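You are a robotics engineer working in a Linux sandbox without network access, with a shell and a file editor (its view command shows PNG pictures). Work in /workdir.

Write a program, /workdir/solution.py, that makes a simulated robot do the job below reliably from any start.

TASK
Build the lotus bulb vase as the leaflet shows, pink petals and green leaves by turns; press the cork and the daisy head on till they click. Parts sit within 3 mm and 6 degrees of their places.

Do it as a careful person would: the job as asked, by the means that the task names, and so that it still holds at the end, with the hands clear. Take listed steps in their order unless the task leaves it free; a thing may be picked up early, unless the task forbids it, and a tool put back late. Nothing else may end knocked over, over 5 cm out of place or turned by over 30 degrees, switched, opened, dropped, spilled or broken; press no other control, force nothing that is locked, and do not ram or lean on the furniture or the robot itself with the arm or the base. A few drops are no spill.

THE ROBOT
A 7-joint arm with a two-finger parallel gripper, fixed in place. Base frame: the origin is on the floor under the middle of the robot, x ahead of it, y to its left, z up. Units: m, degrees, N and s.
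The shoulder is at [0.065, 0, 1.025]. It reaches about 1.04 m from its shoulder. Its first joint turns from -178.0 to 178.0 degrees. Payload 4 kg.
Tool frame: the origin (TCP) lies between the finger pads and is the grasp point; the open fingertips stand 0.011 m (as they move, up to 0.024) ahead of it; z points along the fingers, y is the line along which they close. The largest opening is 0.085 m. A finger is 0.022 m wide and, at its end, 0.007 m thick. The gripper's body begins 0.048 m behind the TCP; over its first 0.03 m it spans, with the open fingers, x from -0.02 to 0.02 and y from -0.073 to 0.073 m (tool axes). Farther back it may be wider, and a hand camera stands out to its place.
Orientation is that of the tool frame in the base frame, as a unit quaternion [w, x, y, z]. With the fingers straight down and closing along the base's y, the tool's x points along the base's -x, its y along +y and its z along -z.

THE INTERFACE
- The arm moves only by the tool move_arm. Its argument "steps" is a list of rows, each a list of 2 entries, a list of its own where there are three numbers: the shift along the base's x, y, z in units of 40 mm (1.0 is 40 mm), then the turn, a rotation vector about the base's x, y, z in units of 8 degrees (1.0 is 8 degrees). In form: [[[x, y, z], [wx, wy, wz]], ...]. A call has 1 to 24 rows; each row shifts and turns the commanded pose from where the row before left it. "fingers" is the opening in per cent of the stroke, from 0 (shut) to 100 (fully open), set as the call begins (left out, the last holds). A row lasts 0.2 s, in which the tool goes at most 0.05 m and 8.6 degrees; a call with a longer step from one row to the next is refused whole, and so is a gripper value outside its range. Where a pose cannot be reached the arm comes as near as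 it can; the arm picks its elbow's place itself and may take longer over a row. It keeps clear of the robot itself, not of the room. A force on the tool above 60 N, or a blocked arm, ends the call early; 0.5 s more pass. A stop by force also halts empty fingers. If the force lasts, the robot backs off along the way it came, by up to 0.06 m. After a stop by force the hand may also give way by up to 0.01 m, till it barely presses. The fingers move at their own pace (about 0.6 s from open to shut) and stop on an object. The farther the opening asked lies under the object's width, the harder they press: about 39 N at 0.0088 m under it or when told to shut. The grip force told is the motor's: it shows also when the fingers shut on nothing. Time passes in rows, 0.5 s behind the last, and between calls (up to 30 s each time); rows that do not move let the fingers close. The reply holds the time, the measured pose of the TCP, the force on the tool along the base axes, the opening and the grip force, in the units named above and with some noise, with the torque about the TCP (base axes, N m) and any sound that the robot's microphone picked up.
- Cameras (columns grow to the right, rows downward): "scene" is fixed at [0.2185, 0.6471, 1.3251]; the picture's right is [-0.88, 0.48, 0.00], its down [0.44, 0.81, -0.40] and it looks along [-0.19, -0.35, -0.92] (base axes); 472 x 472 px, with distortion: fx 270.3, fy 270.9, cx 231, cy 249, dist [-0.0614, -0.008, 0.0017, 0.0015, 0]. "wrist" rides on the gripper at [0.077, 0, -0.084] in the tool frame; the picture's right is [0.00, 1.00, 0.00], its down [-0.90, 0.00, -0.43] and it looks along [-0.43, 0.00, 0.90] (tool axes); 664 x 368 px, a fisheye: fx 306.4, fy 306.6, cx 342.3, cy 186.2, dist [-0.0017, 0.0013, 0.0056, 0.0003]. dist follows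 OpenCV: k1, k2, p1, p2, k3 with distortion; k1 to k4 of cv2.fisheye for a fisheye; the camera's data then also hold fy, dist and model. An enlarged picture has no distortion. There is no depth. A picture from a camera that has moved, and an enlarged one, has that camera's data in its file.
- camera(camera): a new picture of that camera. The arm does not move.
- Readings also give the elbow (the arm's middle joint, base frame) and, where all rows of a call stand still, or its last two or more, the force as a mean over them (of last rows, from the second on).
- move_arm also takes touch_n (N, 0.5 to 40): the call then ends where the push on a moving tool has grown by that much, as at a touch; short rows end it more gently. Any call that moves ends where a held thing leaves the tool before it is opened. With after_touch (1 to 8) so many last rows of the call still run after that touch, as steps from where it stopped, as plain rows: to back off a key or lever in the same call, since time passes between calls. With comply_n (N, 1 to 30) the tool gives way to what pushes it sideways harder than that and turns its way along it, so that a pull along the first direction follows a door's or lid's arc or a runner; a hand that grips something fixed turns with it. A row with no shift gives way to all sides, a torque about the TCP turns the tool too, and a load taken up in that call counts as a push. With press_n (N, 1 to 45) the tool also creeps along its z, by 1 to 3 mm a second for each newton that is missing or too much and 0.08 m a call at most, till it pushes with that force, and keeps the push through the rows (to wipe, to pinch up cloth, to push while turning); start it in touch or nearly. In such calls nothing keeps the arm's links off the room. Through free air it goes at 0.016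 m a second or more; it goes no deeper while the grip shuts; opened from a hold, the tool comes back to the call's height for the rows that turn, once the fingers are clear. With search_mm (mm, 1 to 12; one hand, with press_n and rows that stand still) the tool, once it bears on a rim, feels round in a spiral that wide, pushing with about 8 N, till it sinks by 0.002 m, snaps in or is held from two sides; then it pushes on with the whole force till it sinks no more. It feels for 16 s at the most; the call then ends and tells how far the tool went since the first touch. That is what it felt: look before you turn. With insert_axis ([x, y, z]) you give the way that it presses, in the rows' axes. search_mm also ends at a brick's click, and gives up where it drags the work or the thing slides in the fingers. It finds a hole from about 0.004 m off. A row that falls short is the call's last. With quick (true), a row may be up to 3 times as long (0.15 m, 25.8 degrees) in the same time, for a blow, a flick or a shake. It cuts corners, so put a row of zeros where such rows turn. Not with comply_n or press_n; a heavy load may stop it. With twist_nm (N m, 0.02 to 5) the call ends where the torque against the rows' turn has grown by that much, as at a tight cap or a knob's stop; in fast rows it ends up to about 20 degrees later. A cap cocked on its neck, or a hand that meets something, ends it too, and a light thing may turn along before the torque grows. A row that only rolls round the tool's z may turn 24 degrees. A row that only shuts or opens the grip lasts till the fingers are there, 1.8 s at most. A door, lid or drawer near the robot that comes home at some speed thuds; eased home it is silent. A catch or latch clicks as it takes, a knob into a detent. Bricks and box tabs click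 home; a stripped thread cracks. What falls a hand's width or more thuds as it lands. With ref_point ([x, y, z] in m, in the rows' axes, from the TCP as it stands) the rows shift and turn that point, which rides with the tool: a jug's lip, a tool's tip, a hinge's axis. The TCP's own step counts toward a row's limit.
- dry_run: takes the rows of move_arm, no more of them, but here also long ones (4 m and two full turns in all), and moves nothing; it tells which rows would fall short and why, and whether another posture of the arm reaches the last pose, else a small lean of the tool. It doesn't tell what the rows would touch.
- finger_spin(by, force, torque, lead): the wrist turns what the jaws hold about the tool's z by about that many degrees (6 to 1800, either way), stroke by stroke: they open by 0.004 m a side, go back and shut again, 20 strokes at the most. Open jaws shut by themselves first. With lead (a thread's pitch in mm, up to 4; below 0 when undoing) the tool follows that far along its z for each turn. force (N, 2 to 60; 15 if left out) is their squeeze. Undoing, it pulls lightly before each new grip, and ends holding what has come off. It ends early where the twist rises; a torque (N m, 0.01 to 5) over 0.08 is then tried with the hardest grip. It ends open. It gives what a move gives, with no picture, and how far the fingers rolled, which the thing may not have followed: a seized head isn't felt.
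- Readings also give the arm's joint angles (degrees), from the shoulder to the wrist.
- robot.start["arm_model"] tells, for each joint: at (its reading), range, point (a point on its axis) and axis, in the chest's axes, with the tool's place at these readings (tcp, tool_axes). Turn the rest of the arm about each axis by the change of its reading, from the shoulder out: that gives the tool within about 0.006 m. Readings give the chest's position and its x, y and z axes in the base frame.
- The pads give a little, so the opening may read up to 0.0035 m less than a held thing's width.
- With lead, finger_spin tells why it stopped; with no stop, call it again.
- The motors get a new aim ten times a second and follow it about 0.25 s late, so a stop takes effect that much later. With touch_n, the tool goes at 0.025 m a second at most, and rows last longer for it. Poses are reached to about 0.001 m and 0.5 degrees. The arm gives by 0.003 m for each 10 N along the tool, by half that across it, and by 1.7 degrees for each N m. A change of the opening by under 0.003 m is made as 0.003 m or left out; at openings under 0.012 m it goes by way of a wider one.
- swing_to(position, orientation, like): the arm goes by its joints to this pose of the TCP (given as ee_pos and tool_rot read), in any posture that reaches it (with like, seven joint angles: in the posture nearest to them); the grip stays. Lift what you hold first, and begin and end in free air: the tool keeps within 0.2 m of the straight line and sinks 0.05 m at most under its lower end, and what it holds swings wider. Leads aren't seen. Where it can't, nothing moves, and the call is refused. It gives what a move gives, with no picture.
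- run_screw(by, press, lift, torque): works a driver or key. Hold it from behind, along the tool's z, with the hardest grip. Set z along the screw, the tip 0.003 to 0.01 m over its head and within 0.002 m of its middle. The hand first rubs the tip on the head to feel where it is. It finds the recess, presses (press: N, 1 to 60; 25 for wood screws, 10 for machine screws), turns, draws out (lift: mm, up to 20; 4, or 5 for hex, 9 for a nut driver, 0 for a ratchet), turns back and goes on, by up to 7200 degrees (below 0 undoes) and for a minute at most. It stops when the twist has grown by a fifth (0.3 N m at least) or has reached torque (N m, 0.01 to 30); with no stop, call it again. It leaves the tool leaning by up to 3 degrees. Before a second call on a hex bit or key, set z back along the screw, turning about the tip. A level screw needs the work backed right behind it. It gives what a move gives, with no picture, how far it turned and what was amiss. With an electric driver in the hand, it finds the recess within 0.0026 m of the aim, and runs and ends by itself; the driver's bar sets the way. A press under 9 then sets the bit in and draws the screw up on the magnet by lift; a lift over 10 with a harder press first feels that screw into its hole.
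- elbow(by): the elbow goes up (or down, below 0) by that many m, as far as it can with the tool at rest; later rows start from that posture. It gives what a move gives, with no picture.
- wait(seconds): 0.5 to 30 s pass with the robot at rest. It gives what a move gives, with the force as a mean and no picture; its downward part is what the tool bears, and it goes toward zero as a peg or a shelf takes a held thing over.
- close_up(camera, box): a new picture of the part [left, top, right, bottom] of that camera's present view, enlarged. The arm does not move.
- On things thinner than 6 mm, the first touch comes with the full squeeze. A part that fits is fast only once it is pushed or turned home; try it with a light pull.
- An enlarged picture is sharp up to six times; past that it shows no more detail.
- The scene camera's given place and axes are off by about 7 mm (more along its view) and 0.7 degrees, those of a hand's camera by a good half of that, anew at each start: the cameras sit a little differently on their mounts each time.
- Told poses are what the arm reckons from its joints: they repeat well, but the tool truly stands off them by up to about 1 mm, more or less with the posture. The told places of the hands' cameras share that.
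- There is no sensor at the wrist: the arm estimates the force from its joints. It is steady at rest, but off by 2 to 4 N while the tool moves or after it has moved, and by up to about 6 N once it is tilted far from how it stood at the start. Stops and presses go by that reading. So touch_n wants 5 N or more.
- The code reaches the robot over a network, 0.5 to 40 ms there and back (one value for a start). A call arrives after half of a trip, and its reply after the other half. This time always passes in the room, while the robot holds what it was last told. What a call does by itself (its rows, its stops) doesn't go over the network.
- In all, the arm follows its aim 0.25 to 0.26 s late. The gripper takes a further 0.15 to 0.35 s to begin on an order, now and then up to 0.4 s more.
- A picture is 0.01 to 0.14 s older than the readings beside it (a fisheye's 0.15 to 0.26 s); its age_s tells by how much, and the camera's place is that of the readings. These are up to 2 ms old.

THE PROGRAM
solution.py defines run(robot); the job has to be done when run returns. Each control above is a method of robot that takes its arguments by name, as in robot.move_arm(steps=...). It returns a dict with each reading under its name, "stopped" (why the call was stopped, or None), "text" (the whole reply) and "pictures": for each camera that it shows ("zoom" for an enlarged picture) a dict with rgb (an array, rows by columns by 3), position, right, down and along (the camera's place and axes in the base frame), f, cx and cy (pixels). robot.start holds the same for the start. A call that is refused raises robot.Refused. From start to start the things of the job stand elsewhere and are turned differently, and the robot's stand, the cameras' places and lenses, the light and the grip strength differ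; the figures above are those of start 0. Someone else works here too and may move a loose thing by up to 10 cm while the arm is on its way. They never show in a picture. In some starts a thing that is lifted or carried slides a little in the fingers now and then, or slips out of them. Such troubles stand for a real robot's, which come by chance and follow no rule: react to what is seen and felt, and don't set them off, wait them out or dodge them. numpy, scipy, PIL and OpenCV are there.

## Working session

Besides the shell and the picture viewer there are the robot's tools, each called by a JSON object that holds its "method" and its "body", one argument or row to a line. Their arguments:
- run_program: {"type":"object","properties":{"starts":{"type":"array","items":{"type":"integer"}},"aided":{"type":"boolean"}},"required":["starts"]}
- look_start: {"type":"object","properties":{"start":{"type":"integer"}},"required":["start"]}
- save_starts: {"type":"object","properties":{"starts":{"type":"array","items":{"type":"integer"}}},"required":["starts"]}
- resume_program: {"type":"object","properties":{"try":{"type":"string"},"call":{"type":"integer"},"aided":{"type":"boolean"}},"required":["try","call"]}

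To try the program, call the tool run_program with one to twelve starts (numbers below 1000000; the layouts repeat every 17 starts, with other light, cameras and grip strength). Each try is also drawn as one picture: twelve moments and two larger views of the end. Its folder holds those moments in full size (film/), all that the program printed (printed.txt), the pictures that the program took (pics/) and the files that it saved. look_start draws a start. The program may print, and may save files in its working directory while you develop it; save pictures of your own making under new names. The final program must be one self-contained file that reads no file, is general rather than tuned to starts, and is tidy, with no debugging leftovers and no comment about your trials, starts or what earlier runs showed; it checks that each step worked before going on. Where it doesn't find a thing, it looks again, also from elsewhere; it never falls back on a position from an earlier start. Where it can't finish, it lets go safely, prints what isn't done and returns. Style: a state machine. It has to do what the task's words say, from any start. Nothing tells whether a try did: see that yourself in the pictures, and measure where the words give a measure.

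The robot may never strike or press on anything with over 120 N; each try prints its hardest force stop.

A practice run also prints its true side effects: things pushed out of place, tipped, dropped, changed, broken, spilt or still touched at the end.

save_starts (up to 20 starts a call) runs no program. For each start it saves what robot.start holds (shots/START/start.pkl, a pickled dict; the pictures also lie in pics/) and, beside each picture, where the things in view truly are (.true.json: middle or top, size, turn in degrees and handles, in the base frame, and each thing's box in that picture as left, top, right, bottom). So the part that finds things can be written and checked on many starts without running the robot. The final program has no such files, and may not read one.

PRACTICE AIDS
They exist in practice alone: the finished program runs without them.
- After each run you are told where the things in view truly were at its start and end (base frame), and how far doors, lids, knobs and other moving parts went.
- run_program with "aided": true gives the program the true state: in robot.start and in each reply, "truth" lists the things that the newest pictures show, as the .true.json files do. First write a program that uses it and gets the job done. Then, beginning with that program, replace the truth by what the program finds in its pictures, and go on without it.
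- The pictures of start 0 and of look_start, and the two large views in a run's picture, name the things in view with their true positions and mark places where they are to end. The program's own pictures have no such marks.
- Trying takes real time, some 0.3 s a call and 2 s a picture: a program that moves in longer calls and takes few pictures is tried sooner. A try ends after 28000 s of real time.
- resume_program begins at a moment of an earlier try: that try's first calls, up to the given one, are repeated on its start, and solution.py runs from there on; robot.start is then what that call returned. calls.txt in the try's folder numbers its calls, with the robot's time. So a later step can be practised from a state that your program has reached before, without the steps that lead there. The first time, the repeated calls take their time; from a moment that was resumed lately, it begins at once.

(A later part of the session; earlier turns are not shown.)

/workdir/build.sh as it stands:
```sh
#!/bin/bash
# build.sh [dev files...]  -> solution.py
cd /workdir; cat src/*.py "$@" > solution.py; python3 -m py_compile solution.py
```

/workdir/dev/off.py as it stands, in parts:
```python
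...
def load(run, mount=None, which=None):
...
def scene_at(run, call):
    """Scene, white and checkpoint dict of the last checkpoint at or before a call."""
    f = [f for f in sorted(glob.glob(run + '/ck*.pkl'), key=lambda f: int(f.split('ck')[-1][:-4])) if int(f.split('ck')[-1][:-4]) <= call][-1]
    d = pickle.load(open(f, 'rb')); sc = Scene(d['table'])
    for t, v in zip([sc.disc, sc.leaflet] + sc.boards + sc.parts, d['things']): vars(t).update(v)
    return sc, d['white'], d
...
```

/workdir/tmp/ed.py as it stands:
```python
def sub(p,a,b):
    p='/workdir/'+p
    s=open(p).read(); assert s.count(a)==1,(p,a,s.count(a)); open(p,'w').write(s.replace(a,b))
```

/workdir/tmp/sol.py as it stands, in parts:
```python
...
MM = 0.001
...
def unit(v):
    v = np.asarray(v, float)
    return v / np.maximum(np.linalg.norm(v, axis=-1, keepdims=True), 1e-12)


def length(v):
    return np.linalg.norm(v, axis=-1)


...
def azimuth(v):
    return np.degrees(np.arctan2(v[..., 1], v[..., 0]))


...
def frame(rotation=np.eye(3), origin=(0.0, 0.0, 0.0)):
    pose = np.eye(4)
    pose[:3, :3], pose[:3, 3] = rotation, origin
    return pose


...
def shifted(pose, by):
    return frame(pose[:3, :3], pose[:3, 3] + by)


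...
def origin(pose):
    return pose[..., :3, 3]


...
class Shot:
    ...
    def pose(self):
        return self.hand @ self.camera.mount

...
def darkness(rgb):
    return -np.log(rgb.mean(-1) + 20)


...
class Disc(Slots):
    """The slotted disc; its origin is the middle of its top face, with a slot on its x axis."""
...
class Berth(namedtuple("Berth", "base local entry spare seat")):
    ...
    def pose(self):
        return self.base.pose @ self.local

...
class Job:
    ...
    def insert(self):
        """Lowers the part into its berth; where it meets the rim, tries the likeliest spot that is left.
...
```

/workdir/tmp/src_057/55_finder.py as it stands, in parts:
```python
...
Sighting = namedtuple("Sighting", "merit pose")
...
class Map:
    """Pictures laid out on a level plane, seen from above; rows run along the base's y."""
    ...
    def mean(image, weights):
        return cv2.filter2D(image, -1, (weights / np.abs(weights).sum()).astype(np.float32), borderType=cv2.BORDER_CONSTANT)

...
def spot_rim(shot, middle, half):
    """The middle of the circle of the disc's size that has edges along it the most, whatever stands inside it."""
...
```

```bash
cd /workdir && cat src/60_planner.py; sed -n 1,70p src/55_finder.py
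```

```text
# ----------------------------------------------------------------------------------- planner

class Berth(namedtuple("Berth", "base local entry spare seat")):
    """A place for a part: on which thing and where on it, how far the part slides in, how far short it may be
    let go, and which of its seats in the vase this is (None for a stopover on the way there)."""

    @property
    def pose(self):
        return self.base.pose @ self.local

    @property
    def way_out(self):
        return axis_of(self.pose) if self.entry else UP


Plan = namedtuple("Plan", "grip opening hand berth release")


class Planner:
    """Chooses grips, viewpoints and paths that the arm reaches and that keep clear of everything."""
    BACK_OFF, HEADROOM, LET_GO = 0.045, 0.16, 6 * MM
    TURNS = [hand_turn(yaw, tipped(towards, lean)) for yaw in range(0, 360, 30)
             for towards, lean in [(0, 0), *product(range(0, 360, 45), (12, 24, 36))]]

    def __init__(self, arm, camera, scene):
        self.arm, self.camera, self.scene = arm, camera, scene
        self.failed = []

    def effort(self, hands, openings, skip=(), margin=8 * MM, least=0.6 * MM):
        """How awkward each hand pose is; infinite where it is out of reach or touches something."""
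        ease = self.arm.ease(hands)
        corners = hand_dots(openings[0])[::3]
        usable = (ease > 0) & ((hands[:, 2, :3] @ corners.T).min(1) + hands[:, 2, 3] > self.scene.table)
        cost = np.full(len(hands), np.inf)
        if usable.any():
            gaps = np.min([self.scene.gaps(hands[usable], opening, skip) for opening in openings], 0)
            cost[usable] = (np.clip(1 - ease[usable] / 20, 0, 1) ** 2 + (np.clip(1 - gaps / margin, 0, 1) ** 2).sum(1) +
                            np.where(gaps.min(1) < least, np.inf, 0))
        for hand in self.failed:
            cost += (length(origin(hands) - origin(hand)) < 0.05) & ((hands[:, :3, :3] * hand[:3, :3]).sum((1, 2)) > 2.95)
        return cost

    def easiest(self, hands, opening, skip=()):
        hands = np.array(hands)
        return hands[np.argmin(self.effort(hands, (opening,), skip) + np.abs(self.arm.posture(hands)[4] - self.arm.joints[6]) / 1000)]

    def holds(self, part, grips, pose, room):
        """For each grip of a part at this pose, opened by `room`: the least effort, and the hand's pose that has it."""
        turned = np.array([pose @ yawed(angle) for angle in part.shape.turns if angle % 15 == 0])
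        hands = turned @ np.array([grip.hand for grip in grips])[:, None]
        costs = np.abs(self.arm.posture(hands)[4] - self.arm.joints[6]) / 1000 + (np.maximum(lean_of(hands) - 35, 0) / 25) ** 2
        costs[self.arm.ease(hands @ frame(origin=-self.BACK_OFF * UP)) < 0] = np.inf
        for width in {grip.width for grip in grips}:
            some = np.isfinite(costs) & [[grip.width == width] for grip in grips]
            costs[some] += self.effort(hands[some], (width + room, width), (part,))
        return costs.min(1), hands[np.arange(len(grips)), costs.argmin(1)]

    def plan(self, part, seats, stopovers, hold=None):
        """How to take a part to one of its seats, or to one of the `stopovers()` from which it can be taken there.

        `hold` is the grip in which it already is, if any.
        """
        grips = part.shape.grips + (hold,) * (hold is not None)
        own = np.array([np.inf if grip is hold else grip.cost for grip in grips])
        take, hands, room = np.where(np.isinf(own), 0, np.inf), [None] * len(grips), 0.0
        for room in (14 * MM, 8 * MM, 4 * MM) * (hold is None):
            take, hands = self.holds(part, grips, part.pose, room)
            take += own
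            if np.isfinite(take.min()):
                break

        def place_in(berth):
            return self.holds(part, grips, shifted(berth.pose, berth.spare * berth.way_out), self.LET_GO)

        berths, places = list(seats), [place_in(berth) for berth in seats]
        costs = np.array([cost for cost, _ in places]).reshape(-1, len(grips))
        if not seats or (take + costs).min() > (own + costs).min() + 4.5:
            berths += stopovers()
            places += [place_in(berth) for berth in berths[len(seats):]]
            costs = np.array([cost for cost, _ in places])
        onward = np.array([np.inf if seats and berth.seat is None else 0.0 for berth in berths])
        for _ in range(2):
            finish = (costs + onward[:, None]).min(0)
            onward = np.minimum(onward, 1 + (costs + own + finish).min(1))
        total = take + costs + onward[:, None]
        if not np.isfinite(total.min()):
            raise OutOfGrasp(f"there is no way to move the {part.name}")
        to, by = np.unravel_index(total.argmin(), total.shape)
        room = min(room, 6 * MM) if grips[by].sink.any() else room
        return Plan(grips[by], min(grips[by].width + room, STROKE), hands[by], berths[to], places[to][1][by])

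    def resting_places(self, part):
        spot, middle = self.free_spot(part), frame(origin=-part.shape.middle(frame()))
        poses = [frame(resting(yaw, tilt, twist), spot) @ middle for tilt, twist, sunk in chain(part.shape.rests, part.shape.topples)
                 if not sunk for yaw in range(0, 360, 30 if tilt % 180 else 360)]
        return [Berth(self.scene.ground, self.scene.dropped(part.shape, pose), 0, 4 * MM, None) for pose in poses]

    def stick_stands(self, part):
        """The free slots of the petal board, and the rails, across which a stick lies with room for the fingers under it."""
        (holder, rails), depth = self.scene.boards, Board.SLOT_DEPTH * MM
        middle = frame(origin=-part.shape.middle(frame()))
        return ([Berth(holder, along(mouth, -depth), depth, 0, None) for mouth in self.scene.free_mouths(holder)] +
                [Berth(rails, frame(resting(yaw, 90, 90), BRIDGE) @ middle, 0, 0, None) for yaw in (-15, 0, 15, 165, 180, 195)])

    def landing(self, part, held):
        """The hand's pose above a free spot that holds a part as nearly at rest as the hand can turn it."""
        scene, shape, spot = self.scene, part.shape, self.free_spot(part)
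        poses = [frame(rotation) @ held for rotation in self.TURNS]
        poses = [scene.dropped(shape, shifted(pose, spot - shape.middle(pose))) for pose in poses]
        hands = np.array([shifted(pose, 0.02 * UP) for pose in poses]) @ inverse(held)
        topple = np.array([gap(scene.laid(shape, pose), pose)[1] for pose in poses])
        return hands[np.argmin(self.effort(hands, (self.arm.opening,), (part,), margin=0.03) + topple / 20 + lean_of(hands) / 60)]

    def free_spot(self, part):
        """The place on a board, or on the block that held the sticks, that has the most level room round it."""
        grid = np.array(list(product(np.arange(-0.1, 0.101, 0.01), np.arange(-0.11, 0.111, 0.01), [Board.THICKNESS * MM])))
        spots = np.concatenate([place(board.pose, grid) for board in self.scene.boards])
        spots[:len(grid), 2] = self.scene.floor(spots[:len(grid)])
        room = np.zeros(len(spots))
        for radius in np.arange(0.005, 0.06, 0.005):
            floor = self.scene.floor(spots[:, None] + radius * heading(np.arange(0, 360, 15)))
            room[(np.abs(floor - spots[:, 2:]).max(1) < MM) & (room > radius - 0.006)] = radius
        others = np.concatenate([thing.balls() for thing in self.scene.known([part])])
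        apart = (length(spots[:, None, :2] - others[:, :2]) - others[:, 3]).min(1)
        reach = length((spots - self.arm.shoulder)[:, :2])
        return spots[np.argmax(3 * np.minimum(room, apart) + np.minimum(apart, 0.1) - 0.2 * np.abs(reach - 0.52))]

    def drag(self, part):
        """Two poses of the shut hand between which its tip drags a part to where it is easier to take."""
        scene, shape, balls = self.scene, part.shape, part.balls()
        ball = balls[np.argmax(balls[:, 2] + balls[:, 3] - 0.5 * length(balls[:, :3] - shape.middle(part.pose)))]
        hands = []
        for rotation in self.TURNS:
            dots = hand_dots(0) @ rotation.T
            hands.append(frame(rotation, ball[:3] + ball[3] * UP - dots[dots[:, 2] < dots[:, 2].min() + 0.1 * MM].mean(0)))
        costs = self.effort(np.array(hands), (0,), (part,)) + lean_of(np.array(hands)) / 10
        hands, costs = np.array(hands)[np.argsort(costs)[:24]], np.sort(costs)[:24]
        away = unit((origin(scene.disc.pose) - self.arm.shoulder) * [1, 1, 0])
        brink = min(shape.middle(part.pose) @ away, *[origin(board.pose) @ away - 0.07 for board in scene.boards])
        sunk, room = max(scene.sunk(shape, part.pose), 0), np.clip(scene.room_for(part, part.pose), MM, 2 * MM)
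        own, best = [grip.cost for grip in shape.grips], (np.inf,)
        for way, distance in product(heading(np.arange(0, 360, 15)), (0.025, 0.05, 0.08)):
            path = [shifted(part.pose, share * distance * way) for share in np.linspace(0.125, 1, 8)]
            if shape.middle(path[-1]) @ away > brink and all(
                    scene.sunk(shape, pose) < sunk + MM and scene.room_for(part, pose) > room - MM for pose in path):
                take = min((self.holds(part, shape.grips, scene.laid(shape, path[-1]), 8 * MM)[0] + own).min(), 15)
                ends = [frame(origin=share * distance * way) @ hands for share in (0.5, 1)]
                total = costs + sum(self.effort(end, (0,), (part,)) for end in ends) / 2 + take + 20 * distance
                best = min(best, (total.min(), hands[total.argmin()], ends[1][total.argmin()]), key=first)
        if np.isinf(best[0]):
            raise Setback(f"there is no way to drag the {part.name}")
        return best[1:]

    def viewpoint(self, points, distance, slant, avoid=(), skip=()):
        """A hand pose that shows the points from about `slant` degrees off the vertical, and not from where `avoid` are."""
        point, sight = points.mean(0), self.camera.mount[:3, :3] @ turn([1, 0, 0], 12) @ UP
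        hands = np.array([frame(r, point - r @ (origin(self.camera.mount) + distance * sight)) for r in self.TURNS])
        eyes = origin(hands @ self.camera.mount)
        cost = self.effort(hands, (STROKE,), margin=0.02, least=0.012) + ((between(eyes - point, UP) - slant) / 15) ** 2
        cost += np.abs(self.arm.posture(hands)[4] - self.arm.joints[6]) / 200 + lean_of(hands) / 60
        for eye in avoid:
            cost += 3 * np.clip(1 - between(eyes - point, eye - point) / (1.5 * slant + 10), 0, 1)
        if np.isinf(cost.min()):
            raise Setback("there is no place to look from")
        screen = self.scene.screen(*skip)
        return hands[min(np.argsort(cost)[:60], key=lambda index: cost[index] + 5 * screen(points, eyes[index]).mean())]

    def sweep(self, start, end):
        """Closely spaced hand poses on an arc round the shoulder, with the last joint staying in its range."""
        ends = [origin(pose) - self.arm.shoulder for pose in (start, end)]
        bearings = azimuth(ends[0]) + np.array([0, wrap(azimuth(ends[1]) - azimuth(ends[0]))])
        rolls = [self.arm.posture(pose)[4] for pose in (start, end)]
        rolls = [roll if abs(roll) < 172 else self.arm.joints[6] + wrap(roll - self.arm.joints[6]) for roll in rolls]
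        yaws = [bearing + roll + wrap(hand_yaw(pose) - bearing - roll) for pose, bearing, roll in zip((start, end), bearings, rolls)]
        count = int(max(gap(start, end)[0] / 0.011, (abs(yaws[1] - yaws[0]) + between(axis_of(start), axis_of(end))) / 2.2)) + 2
        table = np.array([[length(e[:2]), e[2], bearing, yaw, *-axis_of(pose)]
                          for e, bearing, yaw, pose in zip(ends, bearings, yaws, (start, end))])
        return np.array([frame(hand_turn(row[3], unit(row[4:])), self.arm.shoulder + row[0] * heading(row[2]) + row[1] * UP)
                         for row in np.linspace(*table, count)])

    def climbs(self, pose, height):
        """Ways from a pose up to a height: straight, drawn towards the shoulder, and with less lean."""
        inward = unit((self.arm.shoulder - origin(pose)) * [1, 1, 0])
        for pull, upright in ((0, 0), (0, 0.8), (0.7, 0), (0.35, 3)):
            rotation = hand_turn(hand_yaw(pose), unit(upright * UP - axis_of(pose)))
            yield self.sweep(pose, frame(rotation, origin(pose) + max(height - pose[2, 3], 0) * (UP + pull * inward)))

    def route(self, start, goal, margin, skip, load):
        """A clear way up, across and down, as a list of legs; a load is kept low and an empty hand high."""
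        ends = np.array([start, goal])
        needed = np.minimum(self.scene.gaps(ends, self.arm.opening, skip, load).min(0) - 0.7 * MM, margin)
        lowest = self.scene.table + (0 if len(load) or gap(start, goal)[0] < 0.04 else self.HEADROOM)

        def clear(leg):
            return (self.arm.ease(leg).min() > min(self.arm.ease(ends).min(), 0) - 3 and
                    (self.scene.gaps(leg, self.arm.opening, skip, load) > needed).all())

        for height in max(origin(ends)[:, 2].min(), lowest) + np.arange(0, 0.3, 0.025):
            for up, down in product(*[filter(clear, self.climbs(pose, height)) for pose in ends]):
                across = self.sweep(up[-1], down[-1])
                if clear(across):
                    return [up, across, down[::-1]]
        return []

    def way_to(self, goal, skip, load):
        """Hand poses through free air, if need be by way of a high, upright one or with less room to spare."""
        arm = self.arm
        bearing = azimuth(origin(arm.aim) + origin(goal) - 2 * arm.shoulder)
        home = frame(hand_turn(bearing), (arm.shoulder + 0.5 * heading(bearing)) * [1, 1, 0] + (self.scene.table + 0.3) * UP)
        for margin, stops in product((12 * MM, 4 * MM), ([arm.aim, goal], [arm.aim, home, goal])):
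            routes = [self.route(a, b, margin, skip, load) for a, b in zip(stops, stops[1:])]
            if all(routes):
                return [pose for leg in chain(*routes) for pose in leg[::-3][::-1] if gap(leg[0], pose) > (1e-6, 1e-3)] + [goal]
        return None

    def set_fingers(self, opening):
        """Gives the empty fingers an opening, after drawing them back from whatever they would meet or pinch."""
        arm = self.arm
        hands = np.array([along(arm.aim, -back) for back in (0, 0.015, 0.03, 0.045)])
        gaps = np.min([self.scene.gaps(hands, width) for width in (opening, (opening + arm.opening) / 2)], (0, 2))
        clearest = np.argmax(np.minimum(gaps, 6 * MM))
        if clearest:
            arm.follow([hands[clearest]], step=0.01)
        arm.grip(opening)

    def travel(self, goal, skip=(), load=np.zeros((0, 4))):
        arm, way = self.arm, self.way_to(goal, skip, load)
        arrived = way is not None and arm.follow(way)
        if arrived:
            arm.raise_elbow()
            if gap(arm.pose, goal)[0] > 3 * MM or gap(arm.pose, goal)[1] > 2:
                arm.follow([goal], step=0.01)
        if not arrived or gap(arm.pose, goal)[0] > 4 * MM or gap(arm.pose, goal)[1] > 3:
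            self.failed.append(goal)
            raise Setback(f"the hand did not get where it should ({arm.stopped or 'no way there'})")


# ------------------------------------------------------------------------------------ finding

Sighting = namedtuple("Sighting", "merit pose")


def likeness(rgb, white, colour):
    """From 0 to 1, how well each pixel lies in a colour's ranges."""
    red, green, blue = np.moveaxis(np.log((rgb + 6) / (white + 6)), -1, 0)
    margins = [np.minimum(value - low, high - value) / softness
               for value, (low, high), softness in zip((red - green, green - blue, green), colour, (0.04, 0.06, 0.2))]
    return np.clip(0.5 + np.min(margins, 0), 0, 1).astype(np.float32)


class Map:
    """Pictures laid out on a level plane, seen from above; rows run along the base's y."""

    def __init__(self, shots, middle, half, step):
        self.step = step
        offsets = np.arange(-half, half, step)
        self.points = middle + np.stack([*np.meshgrid(offsets, offsets), np.zeros((len(offsets),) * 2)], -1)
        weights, total = 1e-6, 0.0
        for shot in shots:
            pixels = shot.project(self.points)
            weight = shot.sample(pixels, shot.unhidden()) * (0.3 / length(self.points - shot.eye)) ** 6
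            weights, total = weights + weight, total + weight[..., None] * shot.sample(pixels)
        self.seen = (weights > 2e-6).astype(np.float32)
        self.rgb = (total / weights[..., None]).astype(np.float32)

    def stencil(self, half):
        offsets = np.arange(-int(half / self.step), int(half / self.step) + 1) * self.step
        return np.stack([*np.meshgrid(offsets, offsets), np.zeros((len(offsets),) * 2)], -1)

    @staticmethod
    def mean(image, weights):
        return cv2.filter2D(image, -1, (weights / np.abs(weights).sum()).astype(np.float32), borderType=cv2.BORDER_CONSTANT)

    def best_stamp(self, image, patches, yaws, allowed=1.0):
        """Where a set of rectangles (x0, x1, y0, y1, sign) matches an image best."""
        signed, best = (2 * image - 1) * self.seen, Sighting(-np.inf, None)
        stencil = self.stencil(np.abs(patches)[:, :4].max() * 1.45)
        for yaw in yaws:
            x, y, _ = np.moveaxis(stencil @ turn(UP, yaw), -1, 0)
            inside = [(x > x0) & (x < x1) & (y > y0) & (y < y1) for x0, x1, y0, y1, _ in patches]
            merit = allowed * self.mean(signed, sum(patch[4] * mask / mask.sum() for patch, mask in zip(patches, inside)))
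            if merit.max() > best.merit:
                best = Sighting(merit.max(), yawed(yaw, self.points.reshape(-1, 3)[merit.argmax()]))
        return best


def spot_disc(shot, middle, half, heights):
    """The place that looks most like eight dark slots on an even face."""
    best = Sighting(0.0, None)
    for height in heights:
        above = Map([shot], np.r_[middle[:2], height], half, 2 * MM)
        dark, stencil = darkness(above.rgb), above.stencil(Disc.RADIUS)
        off = np.abs(length(stencil) - Disc.SLOT_RADIUS)
        ring, face = np.exp(-0.5 * (off / (1.5 * MM)) ** 2), (off > 6 * MM) & (off < 20 * MM)
        wave = [above.mean(dark, ring * part(np.radians(8 * azimuth(stencil)))) for part in (np.cos, np.sin)]
        rough = np.sqrt(np.maximum(above.mean(dark ** 2, face) - above.mean(dark, face) ** 2, 0))
        merit = np.hypot(*wave) / (rough + 0.1) * (above.mean(above.seen, face) > 0.9)
        at = np.unravel_index(merit.argmax(), merit.shape)
        if merit[at] > best.merit:
            best = Sighting(merit[at], yawed(np.degrees(np.arctan2(wave[1][at], wave[0][at])) / 8, above.points[at]))
    return best


def spot_rim(shot, middle, half):
    """The middle of the circle of the disc's size that has edges along it the most, whatever stands inside it."""
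```

```bash
cd /workdir && cat dev/off.py; cat ck.sh; ls runs | tail -20; ls runs/057_start100 | head; ls runs/057_start100/pics | tail -5; cat dev/log.py | head -120
```

```text
# offline helpers: load saved shots as Shot objects
import sys, glob, pickle, types, time
src = ''.join(open(f).read() for f in sorted(glob.glob('/workdir/src/*.py')))
open('/workdir/tmp/sol.py', 'w').write(src); sys.path.insert(0, '/workdir/tmp')
from sol import *
import sol
np.set_printoptions(precision=2, suppress=True, linewidth=200)
class FakeCam(Camera):
    def __init__(s, mount): s.mount = mount; s.lens = None
def load(run, mount=None, which=None):
    cam = FakeCam(mount); shots = {}
    for f in sorted(glob.glob(run + '/shot*.pkl')):
        n = int(f[-7:-4])
        d = pickle.load(open(f, 'rb'))
        if d['lens']: cam.lens = d['lens']
        if which is not None and n not in which: continue
        s = Shot.__new__(Shot); s.rgb = cv2.imdecode(d['rgb'], 1); s.n = n
        s.camera = cam if mount is not None else FakeCam(d['mount']); s.camera.lens = cam.lens
        s.image = cv2.GaussianBlur(s.rgb.astype(np.float32), (0, 0), 0.9); s.size = np.array(s.rgb.shape[1::-1])
        for k in ('fisheye', 'focal', 'centre', 'hand', 'opening'): setattr(s, k, d[k])
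        s.extra = d; s.mask = None; s.echoes = []; shots[n] = s
    return shots
def draw(shot, items, im=None, col=(255, 255, 0), screen=None):
    im = shot.rgb[:, :, ::-1].copy() if im is None else im
    for shape, pose in items:
        for u in shot.project(place(pose, shot.outline(shape, pose, screen)[0])):
            cv2.circle(im, tuple(np.round(u * 16).astype(int).tolist()), 12, col, -1, cv2.LINE_AA, 4)
    return im
def mont(ims, cols, size, out='/workdir/tmp/m.png', labels=None):
    ims = [np.clip(a, 0, 255).astype(np.uint8) for a in ims]; ims = [a if a.ndim == 3 else cv2.cvtColor(a, cv2.COLOR_GRAY2BGR) for a in ims]
    ims = [cv2.resize(a, None, fx=size / max(a.shape[:2]), fy=size / max(a.shape[:2]), interpolation=cv2.INTER_AREA) for a in ims]
    H = max(a.shape[0] for a in ims); W = max(a.shape[1] for a in ims); M = np.zeros(((len(ims) + cols - 1) // cols * H, cols * W, 3), np.uint8)
    for i, a in enumerate(ims):
        if labels: cv2.putText(a, str(labels[i]), (4, 14), 0, .5, (255, 0, 255), 1)
        M[i // cols * H:i // cols * H + a.shape[0], i % cols * W:i % cols * W + a.shape[1]] = a
    cv2.imwrite(out, M)
def scene_at(run, call):
    """Scene, white and checkpoint dict of the last checkpoint at or before a call."""
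    f = [f for f in sorted(glob.glob(run + '/ck*.pkl'), key=lambda f: int(f.split('ck')[-1][:-4])) if int(f.split('ck')[-1][:-4]) <= call][-1]
    d = pickle.load(open(f, 'rb')); sc = Scene(d['table'])
    for t, v in zip([sc.disc, sc.leaflet] + sc.boards + sc.parts, d['things']): vars(t).update(v)
    return sc, d['white'], d
class _R: pass
def job_at(run, call):
    """A Job without a robot, in the state of a checkpoint."""
    r = _R(); r.start = pickle.load(open('/workdir/shots/0/start.pkl', 'rb')); job = Job(r)
    sc, white, d = scene_at(run, call)
    for t, v in zip([job.scene.disc, job.scene.leaflet] + job.scene.boards + job.scene.parts, d['things']): vars(t).update(v)
    job.scene.table = d['table']; job.camera.mount = d['mount']; job.lookout.white = white; job.arm.shoulder = d['shoulder']; job.arm.links = d['links']
    job.arm.aim = job.arm.pose = d['aim']; job.arm.joints[6] = job.arm.posture(d['aim'])[4]
    for i, s in d['seated'].items(): job.seated[job.scene.parts[i]] = next(b for b in job.free_seats(job.scene.parts[i].name) if b.seat == s)
    return job
#!/bin/bash
# ck.sh MORE RUN:CALL [RUN:CALL...] [extra dev .py files] -> solution.py that restores the matching checkpoint and stops after MORE parts
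cd /workdir; echo "MORE = $1; CHECKPOINTS = []" > tmp/ck.py; shift; extra=""
for a in "$@"; do case $a in *.py) extra="$extra $a";; *) echo "CHECKPOINTS.append('$(base64 -w0 runs/${a%:*}/ck$(printf %03d ${a#*:}).pkl)')" >> tmp/ck.py;; esac; done
./build.sh dev/hooks.py dev/log.py tmp/ck.py $extra
056_start82
056_start83
056_start84
056_start85
056_start86
056_start88
057_start100
057_start89
057_start90
057_start91
057_start92
057_start93
057_start94
057_start95
057_start96
057_start97
057_start98
057_start99
058_start91
059_start91
calls.txt
ck047.pkl
ck076.pkl
ck101.pkl
ck132.pkl
ck185.pkl
ck214.pkl
ck259.pkl
ck290.pkl
ck324.pkl
588_zoom.png
599_zoom.json
599_zoom.png
602_wrist.json
602_wrist.png

import time as _time, re as _re, functools as _ft
_LOG = open('log.txt', 'w'); _J = [None]; _C = [0]
def L(*a):
    print(*a, file=_LOG, flush=True)
class _Spy:
    def __init__(s, r): s.r = r
    def __getattr__(s, k):
        f = getattr(s.r, k)
        if k in ('start', 'Refused'): return f
        def g(**kw):
            _C[0] += 1
            r = f(**kw)
            if k == 'move_arm':
                opts = {a: b for a, b in kw.items() if a not in ('steps', 'insert_axis')}
                extra = [l for l in r['text'].split('\n') if not _re.match(r'(time|ee_pos|tool_rot|ft_force|torque|grip_width|grasp_force|joint angles|elbow|chest|joints allow|mean force|stopped)', l)]
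                if r['stopped'] or extra or set(opts) - {'fingers'} or r['grasp_force'] > 5 and opts or abs(r['ft_force'][2]) > 8:
                    L('     #%d' % _C[0], len(kw['steps']), opts, 'z%.1f' % (r['ee_pos'][2] * 1000), 'F', r['ft_force'], 'w%.1f' % (r['grip_width'] * 1000), r['grasp_force'], '|', (r['stopped'] or '').split(';')[0], '|', ' '.join(extra)[:260])
            return r
        return g
def _wrap(cls, name, post):
    f = getattr(cls, name)
    @_ft.wraps(f)
    def g(self, *a, **k):
        r = f(self, *a, **k); post(self, r, *a, **k); return r
    setattr(cls, name, g)
def _d(a, b):
    m = inverse(a) @ b
    return '%s mm %s deg' % (np.round(origin(m) * 1000, 2), np.round(np.degrees(turn_of(m[:3, :3])), 1))
_last = [None]
_wrap(Camera, 'enlarge', lambda s, r, *a, **k: _last.__setitem__(0, r))
def _post_measure(s, r, part, guesses, *a, **k):
    L('   measure', part.name, '%.2f/%.2f' % (r.merit, r.support), _d(guesses[0], r.pose), 'shot', _last[0].n); overlay(_last[0], [(part.shape, r.pose)], part.name.replace(' ', ''))
_wrap(Lookout, 'measure', _post_measure)
def _post_held(s, r, part, held):
    _post_measure(s, r, part, [s.arm.pose @ held]); pickle.dump((part.name, held, inverse(s.arm.pose) @ r.pose), open('held%03d.pkl' % _last[0].n, 'wb'))
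_wrap(Lookout, 'measure_held', _post_held)
_conf0 = Lookout.confirm
def _conf(s, part):
    old = part.shape.middle(part.pose); r = _conf0(s, part)
    L('   confirm', part.name, r, '%.2f/%.2f' % _M[0][:2], '%s tilt %.1f moved %s' % (np.round(part.shape.middle(part.pose) * 1000, 1), tilt_of(part.pose), np.round((part.shape.middle(part.pose) - old) * 1000, 1)), 'shot', _last[0].n)
    overlay(_last[0], [(part.shape, part.pose)], 'c_' + part.name.replace(' ', ''))
    return r
Lookout.confirm = _conf
_M = [None, None]
_wrap(Lookout, 'match', lambda s, r, part, shots, *a, **k: (_M.__setitem__(0, r), _M.__setitem__(1, shots)))
def _post_study(s, r, part, guesses):
    m = _M[0]
    L('   study', part.name, r, '%.2f/%.2f' % m[:2], np.round(part.shape.middle(m.pose) * 1000, 1), 'axis az %.0f tilt %.1f' % (azimuth(axis_of(m.pose)), tilt_of(m.pose)), 'x tilt %.1f' % between(m.pose[:3, 0], UP), 'sunk %.1f' % (s.scene.sunk(part.shape, m.pose) * 1000), 'from', np.round(part.shape.middle(guesses[0]) * 1000), 'shots', [q.n for q in _M[1]], 'cpu %.0f' % _time.process_time())
    for q in _M[1]: overlay(q, [(part.shape, m.pose)], 's_' + part.name.replace(' ', ''))
_wrap(Lookout, 'study', _post_study)
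_wrap(Lookout, 'enter', lambda s, r, *a: L('   missing', [p.name for p in s.scene.parts if p.pose is None]))
_wrap(Planner, 'plan', lambda s, r, part, *a, **k: L('   plan w%.0f cost %.2f lean %.0f->%.0f roll %.0f->%.0f final %s' % (r.grip.width * 1000, r.grip.cost, -1 if r.hand is None else between(-axis_of(r.hand), UP), between(-axis_of(r.release), UP), s.arm.posture(r.release if r.hand is None else r.hand)[4], s.arm.posture(r.release)[4], (r.berth.base.name, r.berth.seat)), np.round(origin(r.grip.hand) * 1000, 1), 'pitch %.0f' % between(-axis_of(r.grip.hand), UP), 'open %.0f' % (r.opening * 1000), 'cpu %.0f' % _time.process_time()))
_fit0 = fit
def fit(shape, guess, *a, **k):
    r = _fit0(shape, guess, *a, **k)
    if isinstance(shape, Slots): L('   disc %.2f' % r[1], _d(guess, r[0]), 'shot', _last[0].n)
    return r
def _state(job):
    sc = job.scene; things = [sc.disc, sc.leaflet] + sc.boards + sc.parts
    return dict(things=[{k: v for k, v in vars(t).items() if k != 'shape'} for t in things], table=sc.table, mount=job.camera.mount, white=job.lookout.white,
                seated={sc.parts.index(p): s.seat for p, s in job.seated.items()}, shoulder=job.arm.shoulder, links=job.arm.links, aim=job.arm.aim, n=_N[0], call=_C[0], lens=job.camera.lens)
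def _restore(job, d):
    sc = job.scene
    for t, v in zip([sc.disc, sc.leaflet] + sc.boards + sc.parts, d['things']):
        vars(t).update(v)
        if t.last is not None and t.last.shape == (3,): t.last = frame(origin=t.last) if t.pose is None else None
    sc.table = d['table']; job.camera.mount = d['mount']; job.lookout.white = d['white']; job.seated = {}
    for i, s in d['seated'].items(): job.seated[sc.parts[i]] = next(b for b in job.free_seats(sc.parts[i].name) if b.seat == s)
    job.once_seated = set(job.seated); job.arm.aim = d['aim']; _N[0] = d['n']; _C[0] = d['call'] + 2
def _logged(name):
    f = getattr(Job, name)
    @_ft.wraps(f)
    def g(self, *a):
        L('%s %s #%d cpu %.0f' % (name.upper(), self.part.name if self.part else '', _C[0], _time.process_time()), *a[1:])
        if name == 'recover':
            print(_C[0], end=' ')
            if not isinstance(a[1], Setback): import traceback; print(''.join(traceback.format_exception(a[1])[-4:]))
        if name in ('choose', 'locate'):
            d = _state(self); d['lens'] = dict(d['lens'], rgb=np.zeros(d['lens']['rgb'].shape[:2] + (0,))); pickle.dump(d, open('ck%03d.pkl' % _C[0], 'wb'))
            if len(self.seated) >= globals().get('STOP_AFTER', 99): return None
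        if name in ('release', 'recover') and self.plan is not None and self.held is not None and self.plan.berth.base.pose is not None: L('   short %.2f' % (self.offset()[2] * 1000))
        _J[0] = self
        r = f(self, *a)
        if name == 'check': L('   off', _d(self.part.shape.twin(self.nearest_seat(self.part.pose).pose, self.part.pose), self.part.pose))
        return r
    setattr(Job, name, g)
for _n in 'survey choose locate approach grasp carry set_down insert press straighten release check leave recover back_out stand_back give_up find_disc drag centre put_down'.split():
    if hasattr(Job, _n): _logged(_n)
_run0 = run
def run(robot):
    if 'CHECKPOINTS' in globals():
        import base64; at = np.array(robot.wait(seconds=.5)['ee_pos'])
        d = min((pickle.loads(base64.b64decode(c)) for c in CHECKPOINTS), key=lambda d: length(origin(d['aim']) - at))
        globals()['STOP_AFTER'] = len(d['seated']) + MORE; _C[0] = 0
        def _ainit(s, r):
            s.robot = r; s.clicked = False; s.shoulder = d['shoulder']; s.links = d['links']; s.take(r.wait(seconds=.5)); s.aim = s.pose
        def _cinit(s, arm): s.arm = arm; s.lens = d['lens']
        Arm.__init__ = _ainit; Camera.__init__ = _cinit
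        def _survey(self): _restore(self, d); return self.choose
        Job.survey = _survey
    _run0(_Spy(robot)); print('calls', _C[0], 'shots', _N[0], 'cpu %.0f' % _time.process_time())

_ta0 = Job.try_again
def _ta(self, force, by=(0, 0), rock=0.0):
    if rock: L('   rock', rock)
    return _ta0(self, force, by, rock)
Job.try_again = _ta
_follow0 = Arm.follow
def _follow(self, poses, **k):
    r = _follow0(self, poses, **k); j = _J[0]
    if 'touch_n' in k and j and j.held is not None and j.plan.berth.entry:
        L('       at', np.round(j.offset() * 1000, 1), 'aim', np.round(origin(inverse(j.target()) @ poses[-1] @ j.held)[:2] * 1000, 1))
    return r
Arm.follow = _follow
```

```bash
cd /workdir && cat src/30_camera.py | sed -n 1,220p
```

```text
# ------------------------------------------------------------------------------------ camera

NOMINAL_MOUNT = frame(np.stack([[0, 1, 0], unit([-0.9026, 0, -0.4305]), unit([-0.4305, 0, 0.9026])], 1),
                      [0.0767, 0.0, -0.0846])


class Camera:
    """The hand camera.  Its place on the hand is refined by `calibrate`."""

    def __init__(self, arm):
        self.arm = arm
        self.mount = NOMINAL_MOUNT
        self.lens = arm.robot.start["pictures"]["wrist"]

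    def pixels(self, points):
        """Fisheye pixels of points given in the camera's axes."""
        radius = np.maximum(length(points[..., :2]), 1e-9)
        angle = np.arctan2(radius, points[..., 2])
        bent = angle * np.polyval(list(self.lens["dist"][::-1]) + [1], angle ** 2)
        return self.lens["f"] * points[..., :2] * (bent / radius)[..., None] + [self.lens["cx"], self.lens["cy"]]

    def past_fingers(self, points, opening, margin=0.7 * MM):
        """Which points, given in the tool frame, the fingers leave in view."""
        middles, halves = hand_boxes(opening)
        near, eye = middles[:, 2] > -0.08, origin(self.mount)
        ray = (points - eye)[:, None] + 1e-12
        low = (middles[near] - halves[near] - margin - eye) / ray
        high = (middles[near] + halves[near] + margin - eye) / ray
        enter, leave = np.minimum(low, high).max(2), np.maximum(low, high).min(2)
        return ~((enter < leave) & (enter < 1) & (leave > 0)).any(1)

    def wide(self):
        return Shot(self, self.arm.robot.camera(camera="wrist")["pictures"]["wrist"])

    def box(self, point, radius):
        """The square of the present view that holds what lies within `radius` of a point."""
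        seen = place(inverse(self.arm.pose @ self.mount), point)
        height, width = self.lens["rgb"].shape[:2]
        half = int(np.clip(self.lens["f"] * np.arctan(radius / length(seen)), 45, height // 2))
        u, v = np.clip(self.pixels(seen), half, [width - half, height - half]).astype(int).tolist()
        return [u - half, v - half, u + half, v + half]

    def enlarge(self, box):
        return Shot(self, self.arm.robot.close_up(camera="wrist", box=box)["pictures"]["zoom"])

    def zoom(self, point, radius):
        return self.enlarge(self.box(point, radius))

    def calibrate(self, shots, sightings):
        """Finds the mount with which all sightings of one level thing agree; returns the thing's pose."""
        seen = [inverse(shot.pose) @ pose for shot, pose in zip(shots, sightings)]

        def unpack(x):
            return NOMINAL_MOUNT @ frame(spin(x[3:6]), x[:3]), frame(spin(x[9] * UP), x[6:9])

        def misfit(x):
            mount, thing = unpack(x)
            misses = [inverse(thing) @ shot.hand @ mount @ pose for shot, pose in zip(shots, seen)]
            return np.concatenate([np.r_[origin(m), 0.08 * turn_of(m[:3, :3])] for m in misses] + [0.02 * x[:3]]) / MM

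        guess = np.r_[np.zeros(6), origin(sightings[0]), np.radians(azimuth(sightings[0][:3, 0]))]
        result = least_squares(misfit, guess, loss="soft_l1", f_scale=0.4, x_scale=MM)
        if np.std(result.fun) > 0.6:
            raise Setback("the views of the disc disagree")
        self.mount, thing = unpack(result.x)
        return thing


class Shot:
    """One picture, with the hand's pose and opening at the time.

    `echoes` are the same cut-out taken with the hand elsewhere: only what rides with the hand has edges in all of them.
    """

    def __init__(self, camera, picture):
        self.camera = camera
        self.rgb = np.asarray(picture["rgb"])
        self.image = cv2.GaussianBlur(self.rgb.astype(np.float32), (0, 0), 0.9)
        self.size = np.array(self.rgb.shape[1::-1])
        self.fisheye = picture.get("model") == "fisheye"
        self.focal, self.centre = picture["f"], np.array([picture["cx"], picture["cy"]])
        told = np.stack([picture["right"], picture["down"], picture["along"]], 1)
        self.hand = frame(spin(turn_of(told @ NOMINAL_MOUNT[:3, :3].T)), origin(camera.arm.pose))
        self.opening, self.mask, self.echoes = camera.arm.opening, None, []

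    @property
    def pose(self):
        return self.hand @ self.camera.mount

    @property
    def eye(self):
        return origin(self.pose)

    def project(self, points):
        seen = place(inverse(self.pose), points)
        if self.fisheye:
            return self.camera.pixels(seen)
        return self.focal * seen[..., :2] / np.maximum(seen[..., 2:], 1e-4) + self.centre

    def ray(self, pixels):
        flat = (np.asarray(pixels, float) - self.centre) / self.focal
        if self.fisheye:
            angle = np.maximum(length(flat), 1e-9)[..., None]
            flat = flat * np.tan(np.minimum(angle, 1.5)) / angle
        return unit(np.concatenate([flat, np.ones_like(flat[..., :1])], -1) @ self.pose[:3, :3].T)

    def at_height(self, pixels, height):
        ray = self.ray(pixels)
        return self.eye + ray * (height - self.eye[2]) / np.minimum(ray[..., 2:], -1e-3)

    def scale(self, point):
        """Pixels per metre at a point."""
        return self.focal / length(point - self.eye)

    def sample(self, pixels, image=None):
        image = self.image if image is None else image
        flat = pixels.reshape(-1, 2).astype(np.float32)
        grid = np.pad(flat, ((0, -len(flat) % 512), (0, 0))).reshape(-1, 512, 2)
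        values = cv2.remap(image, grid, None, cv2.INTER_LINEAR, borderMode=cv2.BORDER_REPLICATE)
        return values.reshape((-1,) + image.shape[2:])[:len(flat)].reshape(pixels.shape[:-1] + image.shape[2:])

    def sees(self, points, margin=0.7 * MM):
        """Which points are inside the picture and not behind the fingers."""
        pixels = self.project(points)
        inside = (pixels > 4).all(1) & (pixels < self.size - 5).all(1)
        return inside & self.camera.past_fingers(place(inverse(self.hand), points), self.opening, margin)

    def unhidden(self):
        """A picture that is 1 where the view passes the fingers, and 0 on them and at the rim."""
        if self.mask is None:
            pixels = np.moveaxis(np.mgrid[2:self.size[1]:6, 2:self.size[0]:6][::-1], 0, -1)
            seen = self.sees(self.eye + self.ray(pixels.reshape(-1, 2)), 2 * MM).reshape(pixels.shape[:2])
            self.mask = cv2.resize(seen.astype(np.float32), tuple(self.size.tolist()), interpolation=cv2.INTER_NEAREST)
            self.mask[-3:], self.mask[:, -3:] = 0, 0
        return self.mask

    def edges(self, points, outwards, reach, tint=None):
        """The strongest edge near each point, searched across the outline: pixel, normal and strength."""
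        pixels = self.project(points)
        normal = unit(outwards)
        offsets = np.arange(-reach - 1, reach + 1.01, 0.5)
        line = pixels[:, None] + offsets[:, None] * normal[:, None]
        beside = 1.5 * normal[:, None, ::-1] * [1, -1]
        slope = np.inf
        for image in [self.image] + self.echoes:
            colours = np.mean([self.sample(line + side * beside, image) for side in (-1, 0, 1)], 0)
            if tint is None:
                slope = np.minimum(slope, length(colours[:, 2:] - colours[:, :-2]))
            else:
                slope = np.minimum(slope, 100 * np.maximum(tint(colours[:, :-2]) - tint(colours[:, 2:]), 0))
        offsets = offsets[1:-1]
        peaks = (slope[:, 1:-1] >= slope[:, :-2]) & (slope[:, 1:-1] >= slope[:, 2:])
        merit = np.sqrt(slope[:, 1:-1]) * peaks * np.exp(-0.5 * (offsets[1:-1] / reach) ** 2)
        best, rows = np.argmax(merit, 1) + 1, np.arange(len(points))
        before, top, after = slope[rows, best - 1], slope[rows, best], slope[rows, best + 1]
        offset = offsets[best] + 0.5 * np.clip(0.5 * (before - after) / np.minimum(before - 2 * top + after, -1e-6), -1, 1)
        return pixels + offset[:, None] * normal, normal, top * (merit.max(1) > 0)

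    def outline(self, shape, pose, screen=None):
        """The shape's visible edge points in its own frame, and the picture directions across them."""
        points, tangents, outwards = shape.outline(place(inverse(pose), self.eye))
        seen = self.sees(place(pose, points))
        if screen is not None:
            seen &= ~screen(place(pose, points), self.eye)
        points, tangents, outwards = points[seen], tangents[seen], outwards[seen]
        pixels = self.project(place(pose, points))
        across = unit(self.project(place(pose, points + 1e-4 * tangents)) - pixels)[:, ::-1] * [1, -1]
        side = ((self.project(place(pose, points + 1e-4 * outwards)) - pixels) * across).sum(1)
        return points, across * np.where(side < 0, -1, 1)[:, None]


def fit(shape, guess, shots, slack, about=None, screen=None, reaches=(2.0, 1.0, 0.5, 0.3)):
    """Moves a shape until its outline lies on the pictures' edges.

    `slack` is how far the guess may be off: mm along, then degrees round, the axes of the frame `about`.
    `screen(points, eye)` tells which points other things hide.  `reaches` are the search widths in mm.
    Returns the pose and the share of the outline that was found.
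    """
    about = guess if about is None else about
    held = inverse(about) @ guess
    stiffness = 1 / np.r_[np.multiply(slack[:3], MM), np.radians(slack[3:]), 0.05 * MM] ** 2
    change, support = np.zeros(7), 0.0

    def moved(by):
        return about @ frame(spin(by[3:6]), by[:3]) @ held

    for reach in reaches:
        found, total, pose = [], 0, moved(change)
        for shot in shots:
            points, across = shot.outline(shape, pose, screen)
            total += len(points)
            if len(points):
                scale = shot.scale(origin(pose)) * MM
                pixels, normal, strength = shot.edges(place(pose, points), across, max(reach * scale, 2.5),
                                                      shape.tint if reach > 0.6 else None)
                keep = strength > 3.0
                found.append((shot, points[keep], pixels[keep], normal[keep], max(scale, 4.0)))
        if sum(len(f[1]) for f in found) < 12:
            return guess, 0.0

        def misses(by):
            """In mm across the outline; the last entry of `by` lets all edges lie a little outside it."""
            return by[6] / MM + np.concatenate([((shot.project(place(moved(by), points)) - pixels) * normal).sum(1) / scale
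                                                for shot, points, pixels, normal, scale in found])

        miss = misses(change)
        slopes = np.stack([(misses(change + nudge) - miss) / 1e-5 for nudge in 1e-5 * np.eye(7)], 1)
        step = np.zeros(7)
        for spread in reach * np.array([0.8, 0.5, 0.3, 0.2, 0.2]):
            weight = 0.1 / spread ** 2 / (1 + ((miss + slopes @ step) / spread) ** 2) ** 2
            step = -np.linalg.solve(slopes.T @ (slopes * weight[:, None]) + np.diag(stiffness),
                                    slopes.T @ (weight * miss) + stiffness * change)
        change = change + step
        support = np.sum(np.abs(miss + slopes @ step) < 0.2) / total
    return moved(change), support
```

```bash
cd /workdir && cp -r src tmp/src_059 && cat > tmp/e1.py <<'EOF'
import sys; sys.path.insert(0,'/workdir/tmp')
from ed import sub
sub('/workdir/src/55_finder.py', '''def spot_rim(shot, middle, half):
    """The middle of the circle of the disc's size that has edges along it the most, whatever stands inside it."""
    above = Map([shot], middle, half, MM)
    down, right = np.gradient(cv2.GaussianBlur(darkness(above.rgb), (0, 0), 1.0))
    edges = (right + 1j * down) ** 2 / (right ** 2 + down ** 2 + 0.02 ** 2) * cv2.erode(above.seen, np.ones((9, 9)))
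    stencil = above.stencil(Disc.RADIUS + 3 * MM)
    ring = np.exp(-0.5 * ((length(stencil) - Disc.RADIUS) / MM) ** 2 + 2j * np.radians(azimuth(stencil)))
    return above.points.reshape(-1, 3)[(above.mean(edges.real, ring.real) + above.mean(edges.imag, ring.imag)).argmax()]
''', '''def spot_rim(shots, pose, half):
    """The circle of the disc's size near a pose that has the most edges along it, whatever stands inside it."""
    maps, edges = [Map([shot], origin(pose), half, MM) for shot in shots], 0.0
    for above in maps:
        down, right = np.gradient(cv2.GaussianBlur(darkness(above.rgb), (0, 0), 1.0))
        edges += (right + 1j * down) ** 2 / (right ** 2 + down ** 2 + 0.02 ** 2) * cv2.erode(above.seen, np.ones((9, 9)))
    stencil = maps[0].stencil(Disc.RADIUS + 3 * MM)
    ring = np.exp(-0.5 * ((length(stencil) - Disc.RADIUS) / MM) ** 2 + 2j * np.radians(azimuth(stencil)))
    merit = (Map.mean(edges.real, ring.real) + Map.mean(edges.imag, ring.imag)) / len(maps)
    return Sighting(merit.max(), frame(pose[:3, :3], maps[0].points.reshape(-1, 3)[merit.argmax()]))
''')
EOF
python3 tmp/e1.py && cat > tmp/t1.py <<'EOF'
import sys; sys.path.insert(0,'/workdir/dev')
from off import *
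for run in sorted(glob.glob('/workdir/runs/057_*'))+sorted(glob.glob('/workdir/runs/056_*'))[:6]:
    sc, white, d = scene_at(run, 9999)
    ns = sorted(int(f[-7:-4]) for f in glob.glob(run+'/shot*.pkl'))
    S = load(run, d['mount'], which=set(ns[:8]+ns[-1:]))
    wide = [n for n in S if S[n].fisheye]
    sc0,_,d0 = scene_at(run, 60)
    out=[]
    for ws, disc in (([wide[-3], wide[-2]], sc0.disc.pose), ([wide[-1]], sc.disc.pose)):
        r = spot_rim([S[n] for n in ws], shifted(disc,[.02,.01,0]), .2)
        out.append('%s %.2f off %.1f' % (ws, r.merit, 1000*length(origin(r.pose)-origin(disc))))
    # false peak: away from disc
    r = spot_rim([S[n] for n in wide[-3:-1]], shifted(sc0.disc.pose, 0.2*unit((origin(sc0.boards[0].pose)-origin(sc0.disc.pose))*[1,1,0])), .15)
    print(run[-11:], out, 'false %.2f (%.0f)'%(r.merit, 1000*length(origin(r.pose)-origin(sc0.disc.pose))))
EOF
python3 tmp/t1.py
```

```text
(np.float64(0.6726526384689043), np.float64(0.6289308176100629))
(np.float64(0.5973820239812748), np.float64(0.5949367088607594))Traceback (most recent call last):
  File "/workdir/tmp/e1.py", line 3, in <module>
    sub('/workdir/src/55_finder.py', '''def spot_rim(shot, middle, half):
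    ~~~^^^^^^^^^^^^^^^^^^^^^^^^^^^^^^^^^^^^^^^^^^^^^^^^^^^^^^^^^^^^^^^^^^
        """The middle of the circle of the disc's size that has edges along it the most, whatever stands inside it."""
        ^^^^^^^^^^^^^^^^^^^^^^^^^^^^^^^^^^^^^^^^^^^^^^^^^^^^^^^^^^^^^^^^^^^^^^^^^^^^^^^^^^^^^^^^^^^^^^^^^^^^^^^^^^^^^^
    ...<15 lines>...
        return Sighting(merit.max(), frame(pose[:3, :3], maps[0].points.reshape(-1, 3)[merit.argmax()]))
        ^^^^^^^^^^^^^^^^^^^^^^^^^^^^^^^^^^^^^^^^^^^^^^^^^^^^^^^^^^^^^^^^^^^^^^^^^^^^^^^^^^^^^^^^^^^^^^^^
    ''')
    ^^^^
  File "/workdir/tmp/ed.py", line 3, in sub
    s=open(p).read(); assert s.count(a)==1,(p,a,s.count(a)); open(p,'w').write(s.replace(a,b))
      ~~~~^^^
FileNotFoundError: [Errno 2] No such file or directory: '/workdir//workdir/src/55_finder.py'
```

```bash
cd /workdir && cat tmp/ed.py; sed -i "s#'/workdir/src/55_finder.py'#'src/55_finder.py'#" tmp/e1.py && python3 tmp/e1.py; ls tmp/t1.py
```

```text
def sub(p,a,b):
    p='/workdir/'+p
    s=open(p).read(); assert s.count(a)==1,(p,a,s.count(a)); open(p,'w').write(s.replace(a,b))
tmp/t1.py
```

```bash
cd /workdir && cat > tmp/t1.py <<'EOF'
import sys; sys.path.insert(0,'/workdir/dev')
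from off import *
for run in sorted(glob.glob('/workdir/runs/057_*'))+sorted(glob.glob('/workdir/runs/056_*'))[:6]:
    sc, white, d = scene_at(run, 9999)
    ns = sorted(int(f[-7:-4]) for f in glob.glob(run+'/shot*.pkl'))
    S = load(run, d['mount'], which=set(ns[:8]+ns[-1:]))
    wide = [n for n in S if S[n].fisheye]
    sc0,_,d0 = scene_at(run, 60)
    out=[]
    for ws, disc in (([wide[-3], wide[-2]], sc0.disc.pose), ([wide[-1]], sc.disc.pose)):
        r = spot_rim([S[n] for n in ws], shifted(disc,[.02,.01,0]), .2)
        out.append('%s %.2f off %.1f' % (ws, r.merit, 1000*length(origin(r.pose)-origin(disc))))
    r = spot_rim([S[n] for n in wide[-3:-1]], shifted(sc0.disc.pose, 0.2*unit((origin(sc0.boards[0].pose)-origin(sc0.disc.pose))*[1,1,0])), .15)
    print(run[-11:], out, 'false %.2f (%.0f)'%(r.merit, 1000*length(origin(r.pose)-origin(sc0.disc.pose))))
EOF
python3 tmp/t1.py
```

```text
57_start100 ['[3, 4] 1.51 off 1.4', '[113] 0.99 off 1.0'] false 0.44 (3)
057_start89 ['[3, 4] 1.52 off 1.0', '[147] 0.98 off 2.2'] false 0.45 (3)
057_start90 ['[3, 4] 1.32 off 1.4', '[111] 0.85 off 1.0'] false 0.27 (192)
057_start91 ['[3, 4] 1.13 off 1.0', '[417] 0.57 off 147.1'] false 0.36 (2)
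057_start92 ['[3, 4] 1.51 off 1.0', '[126] 0.91 off 0.0'] false 0.33 (8)
057_start93 ['[3, 4] 1.18 off 1.0', '[112] 1.06 off 1.0'] false 0.42 (2)
057_start94 ['[3, 4] 1.04 off 2.0', '[112] 0.67 off 2.0'] false 0.28 (233)
057_start95 ['[3, 4] 1.17 off 1.0', '[112] 0.93 off 2.0'] false 0.39 (2)
057_start96 ['[3, 4] 1.26 off 1.0', '[109] 0.96 off 2.0'] false 0.29 (178)
057_start97 ['[3, 4] 1.10 off 1.4', '[109] 0.78 off 2.2'] false 0.29 (193)
057_start98 ['[3, 4] 1.53 off 1.0', '[111] 0.97 off 1.0'] false 0.35 (8)
057_start99 ['[3, 4] 1.09 off 1.0', '[112] 0.77 off 2.0'] false 0.39 (3)
056_start76 ['[3, 4] 1.16 off 1.0', '[132] 0.95 off 1.0'] false 0.41 (2)
056_start77 ['[3, 4] 1.05 off 1.0', '[109] 0.62 off 2.0'] false 0.28 (233)
056_start78 ['[3, 4] 1.15 off 1.0', '[113] 0.87 off 2.2'] false 0.36 (2)
056_start79 ['[3, 4] 1.23 off 1.4', '[110] 0.91 off 2.2'] false 0.28 (272)
056_start80 ['[3, 4] 1.07 off 0.0', '[121] 0.80 off 2.0'] false 0.28 (193)
056_start81 ['[3, 4] 1.43 off 1.0', '[111] 0.98 off 1.0'] false 0.35 (8)
```

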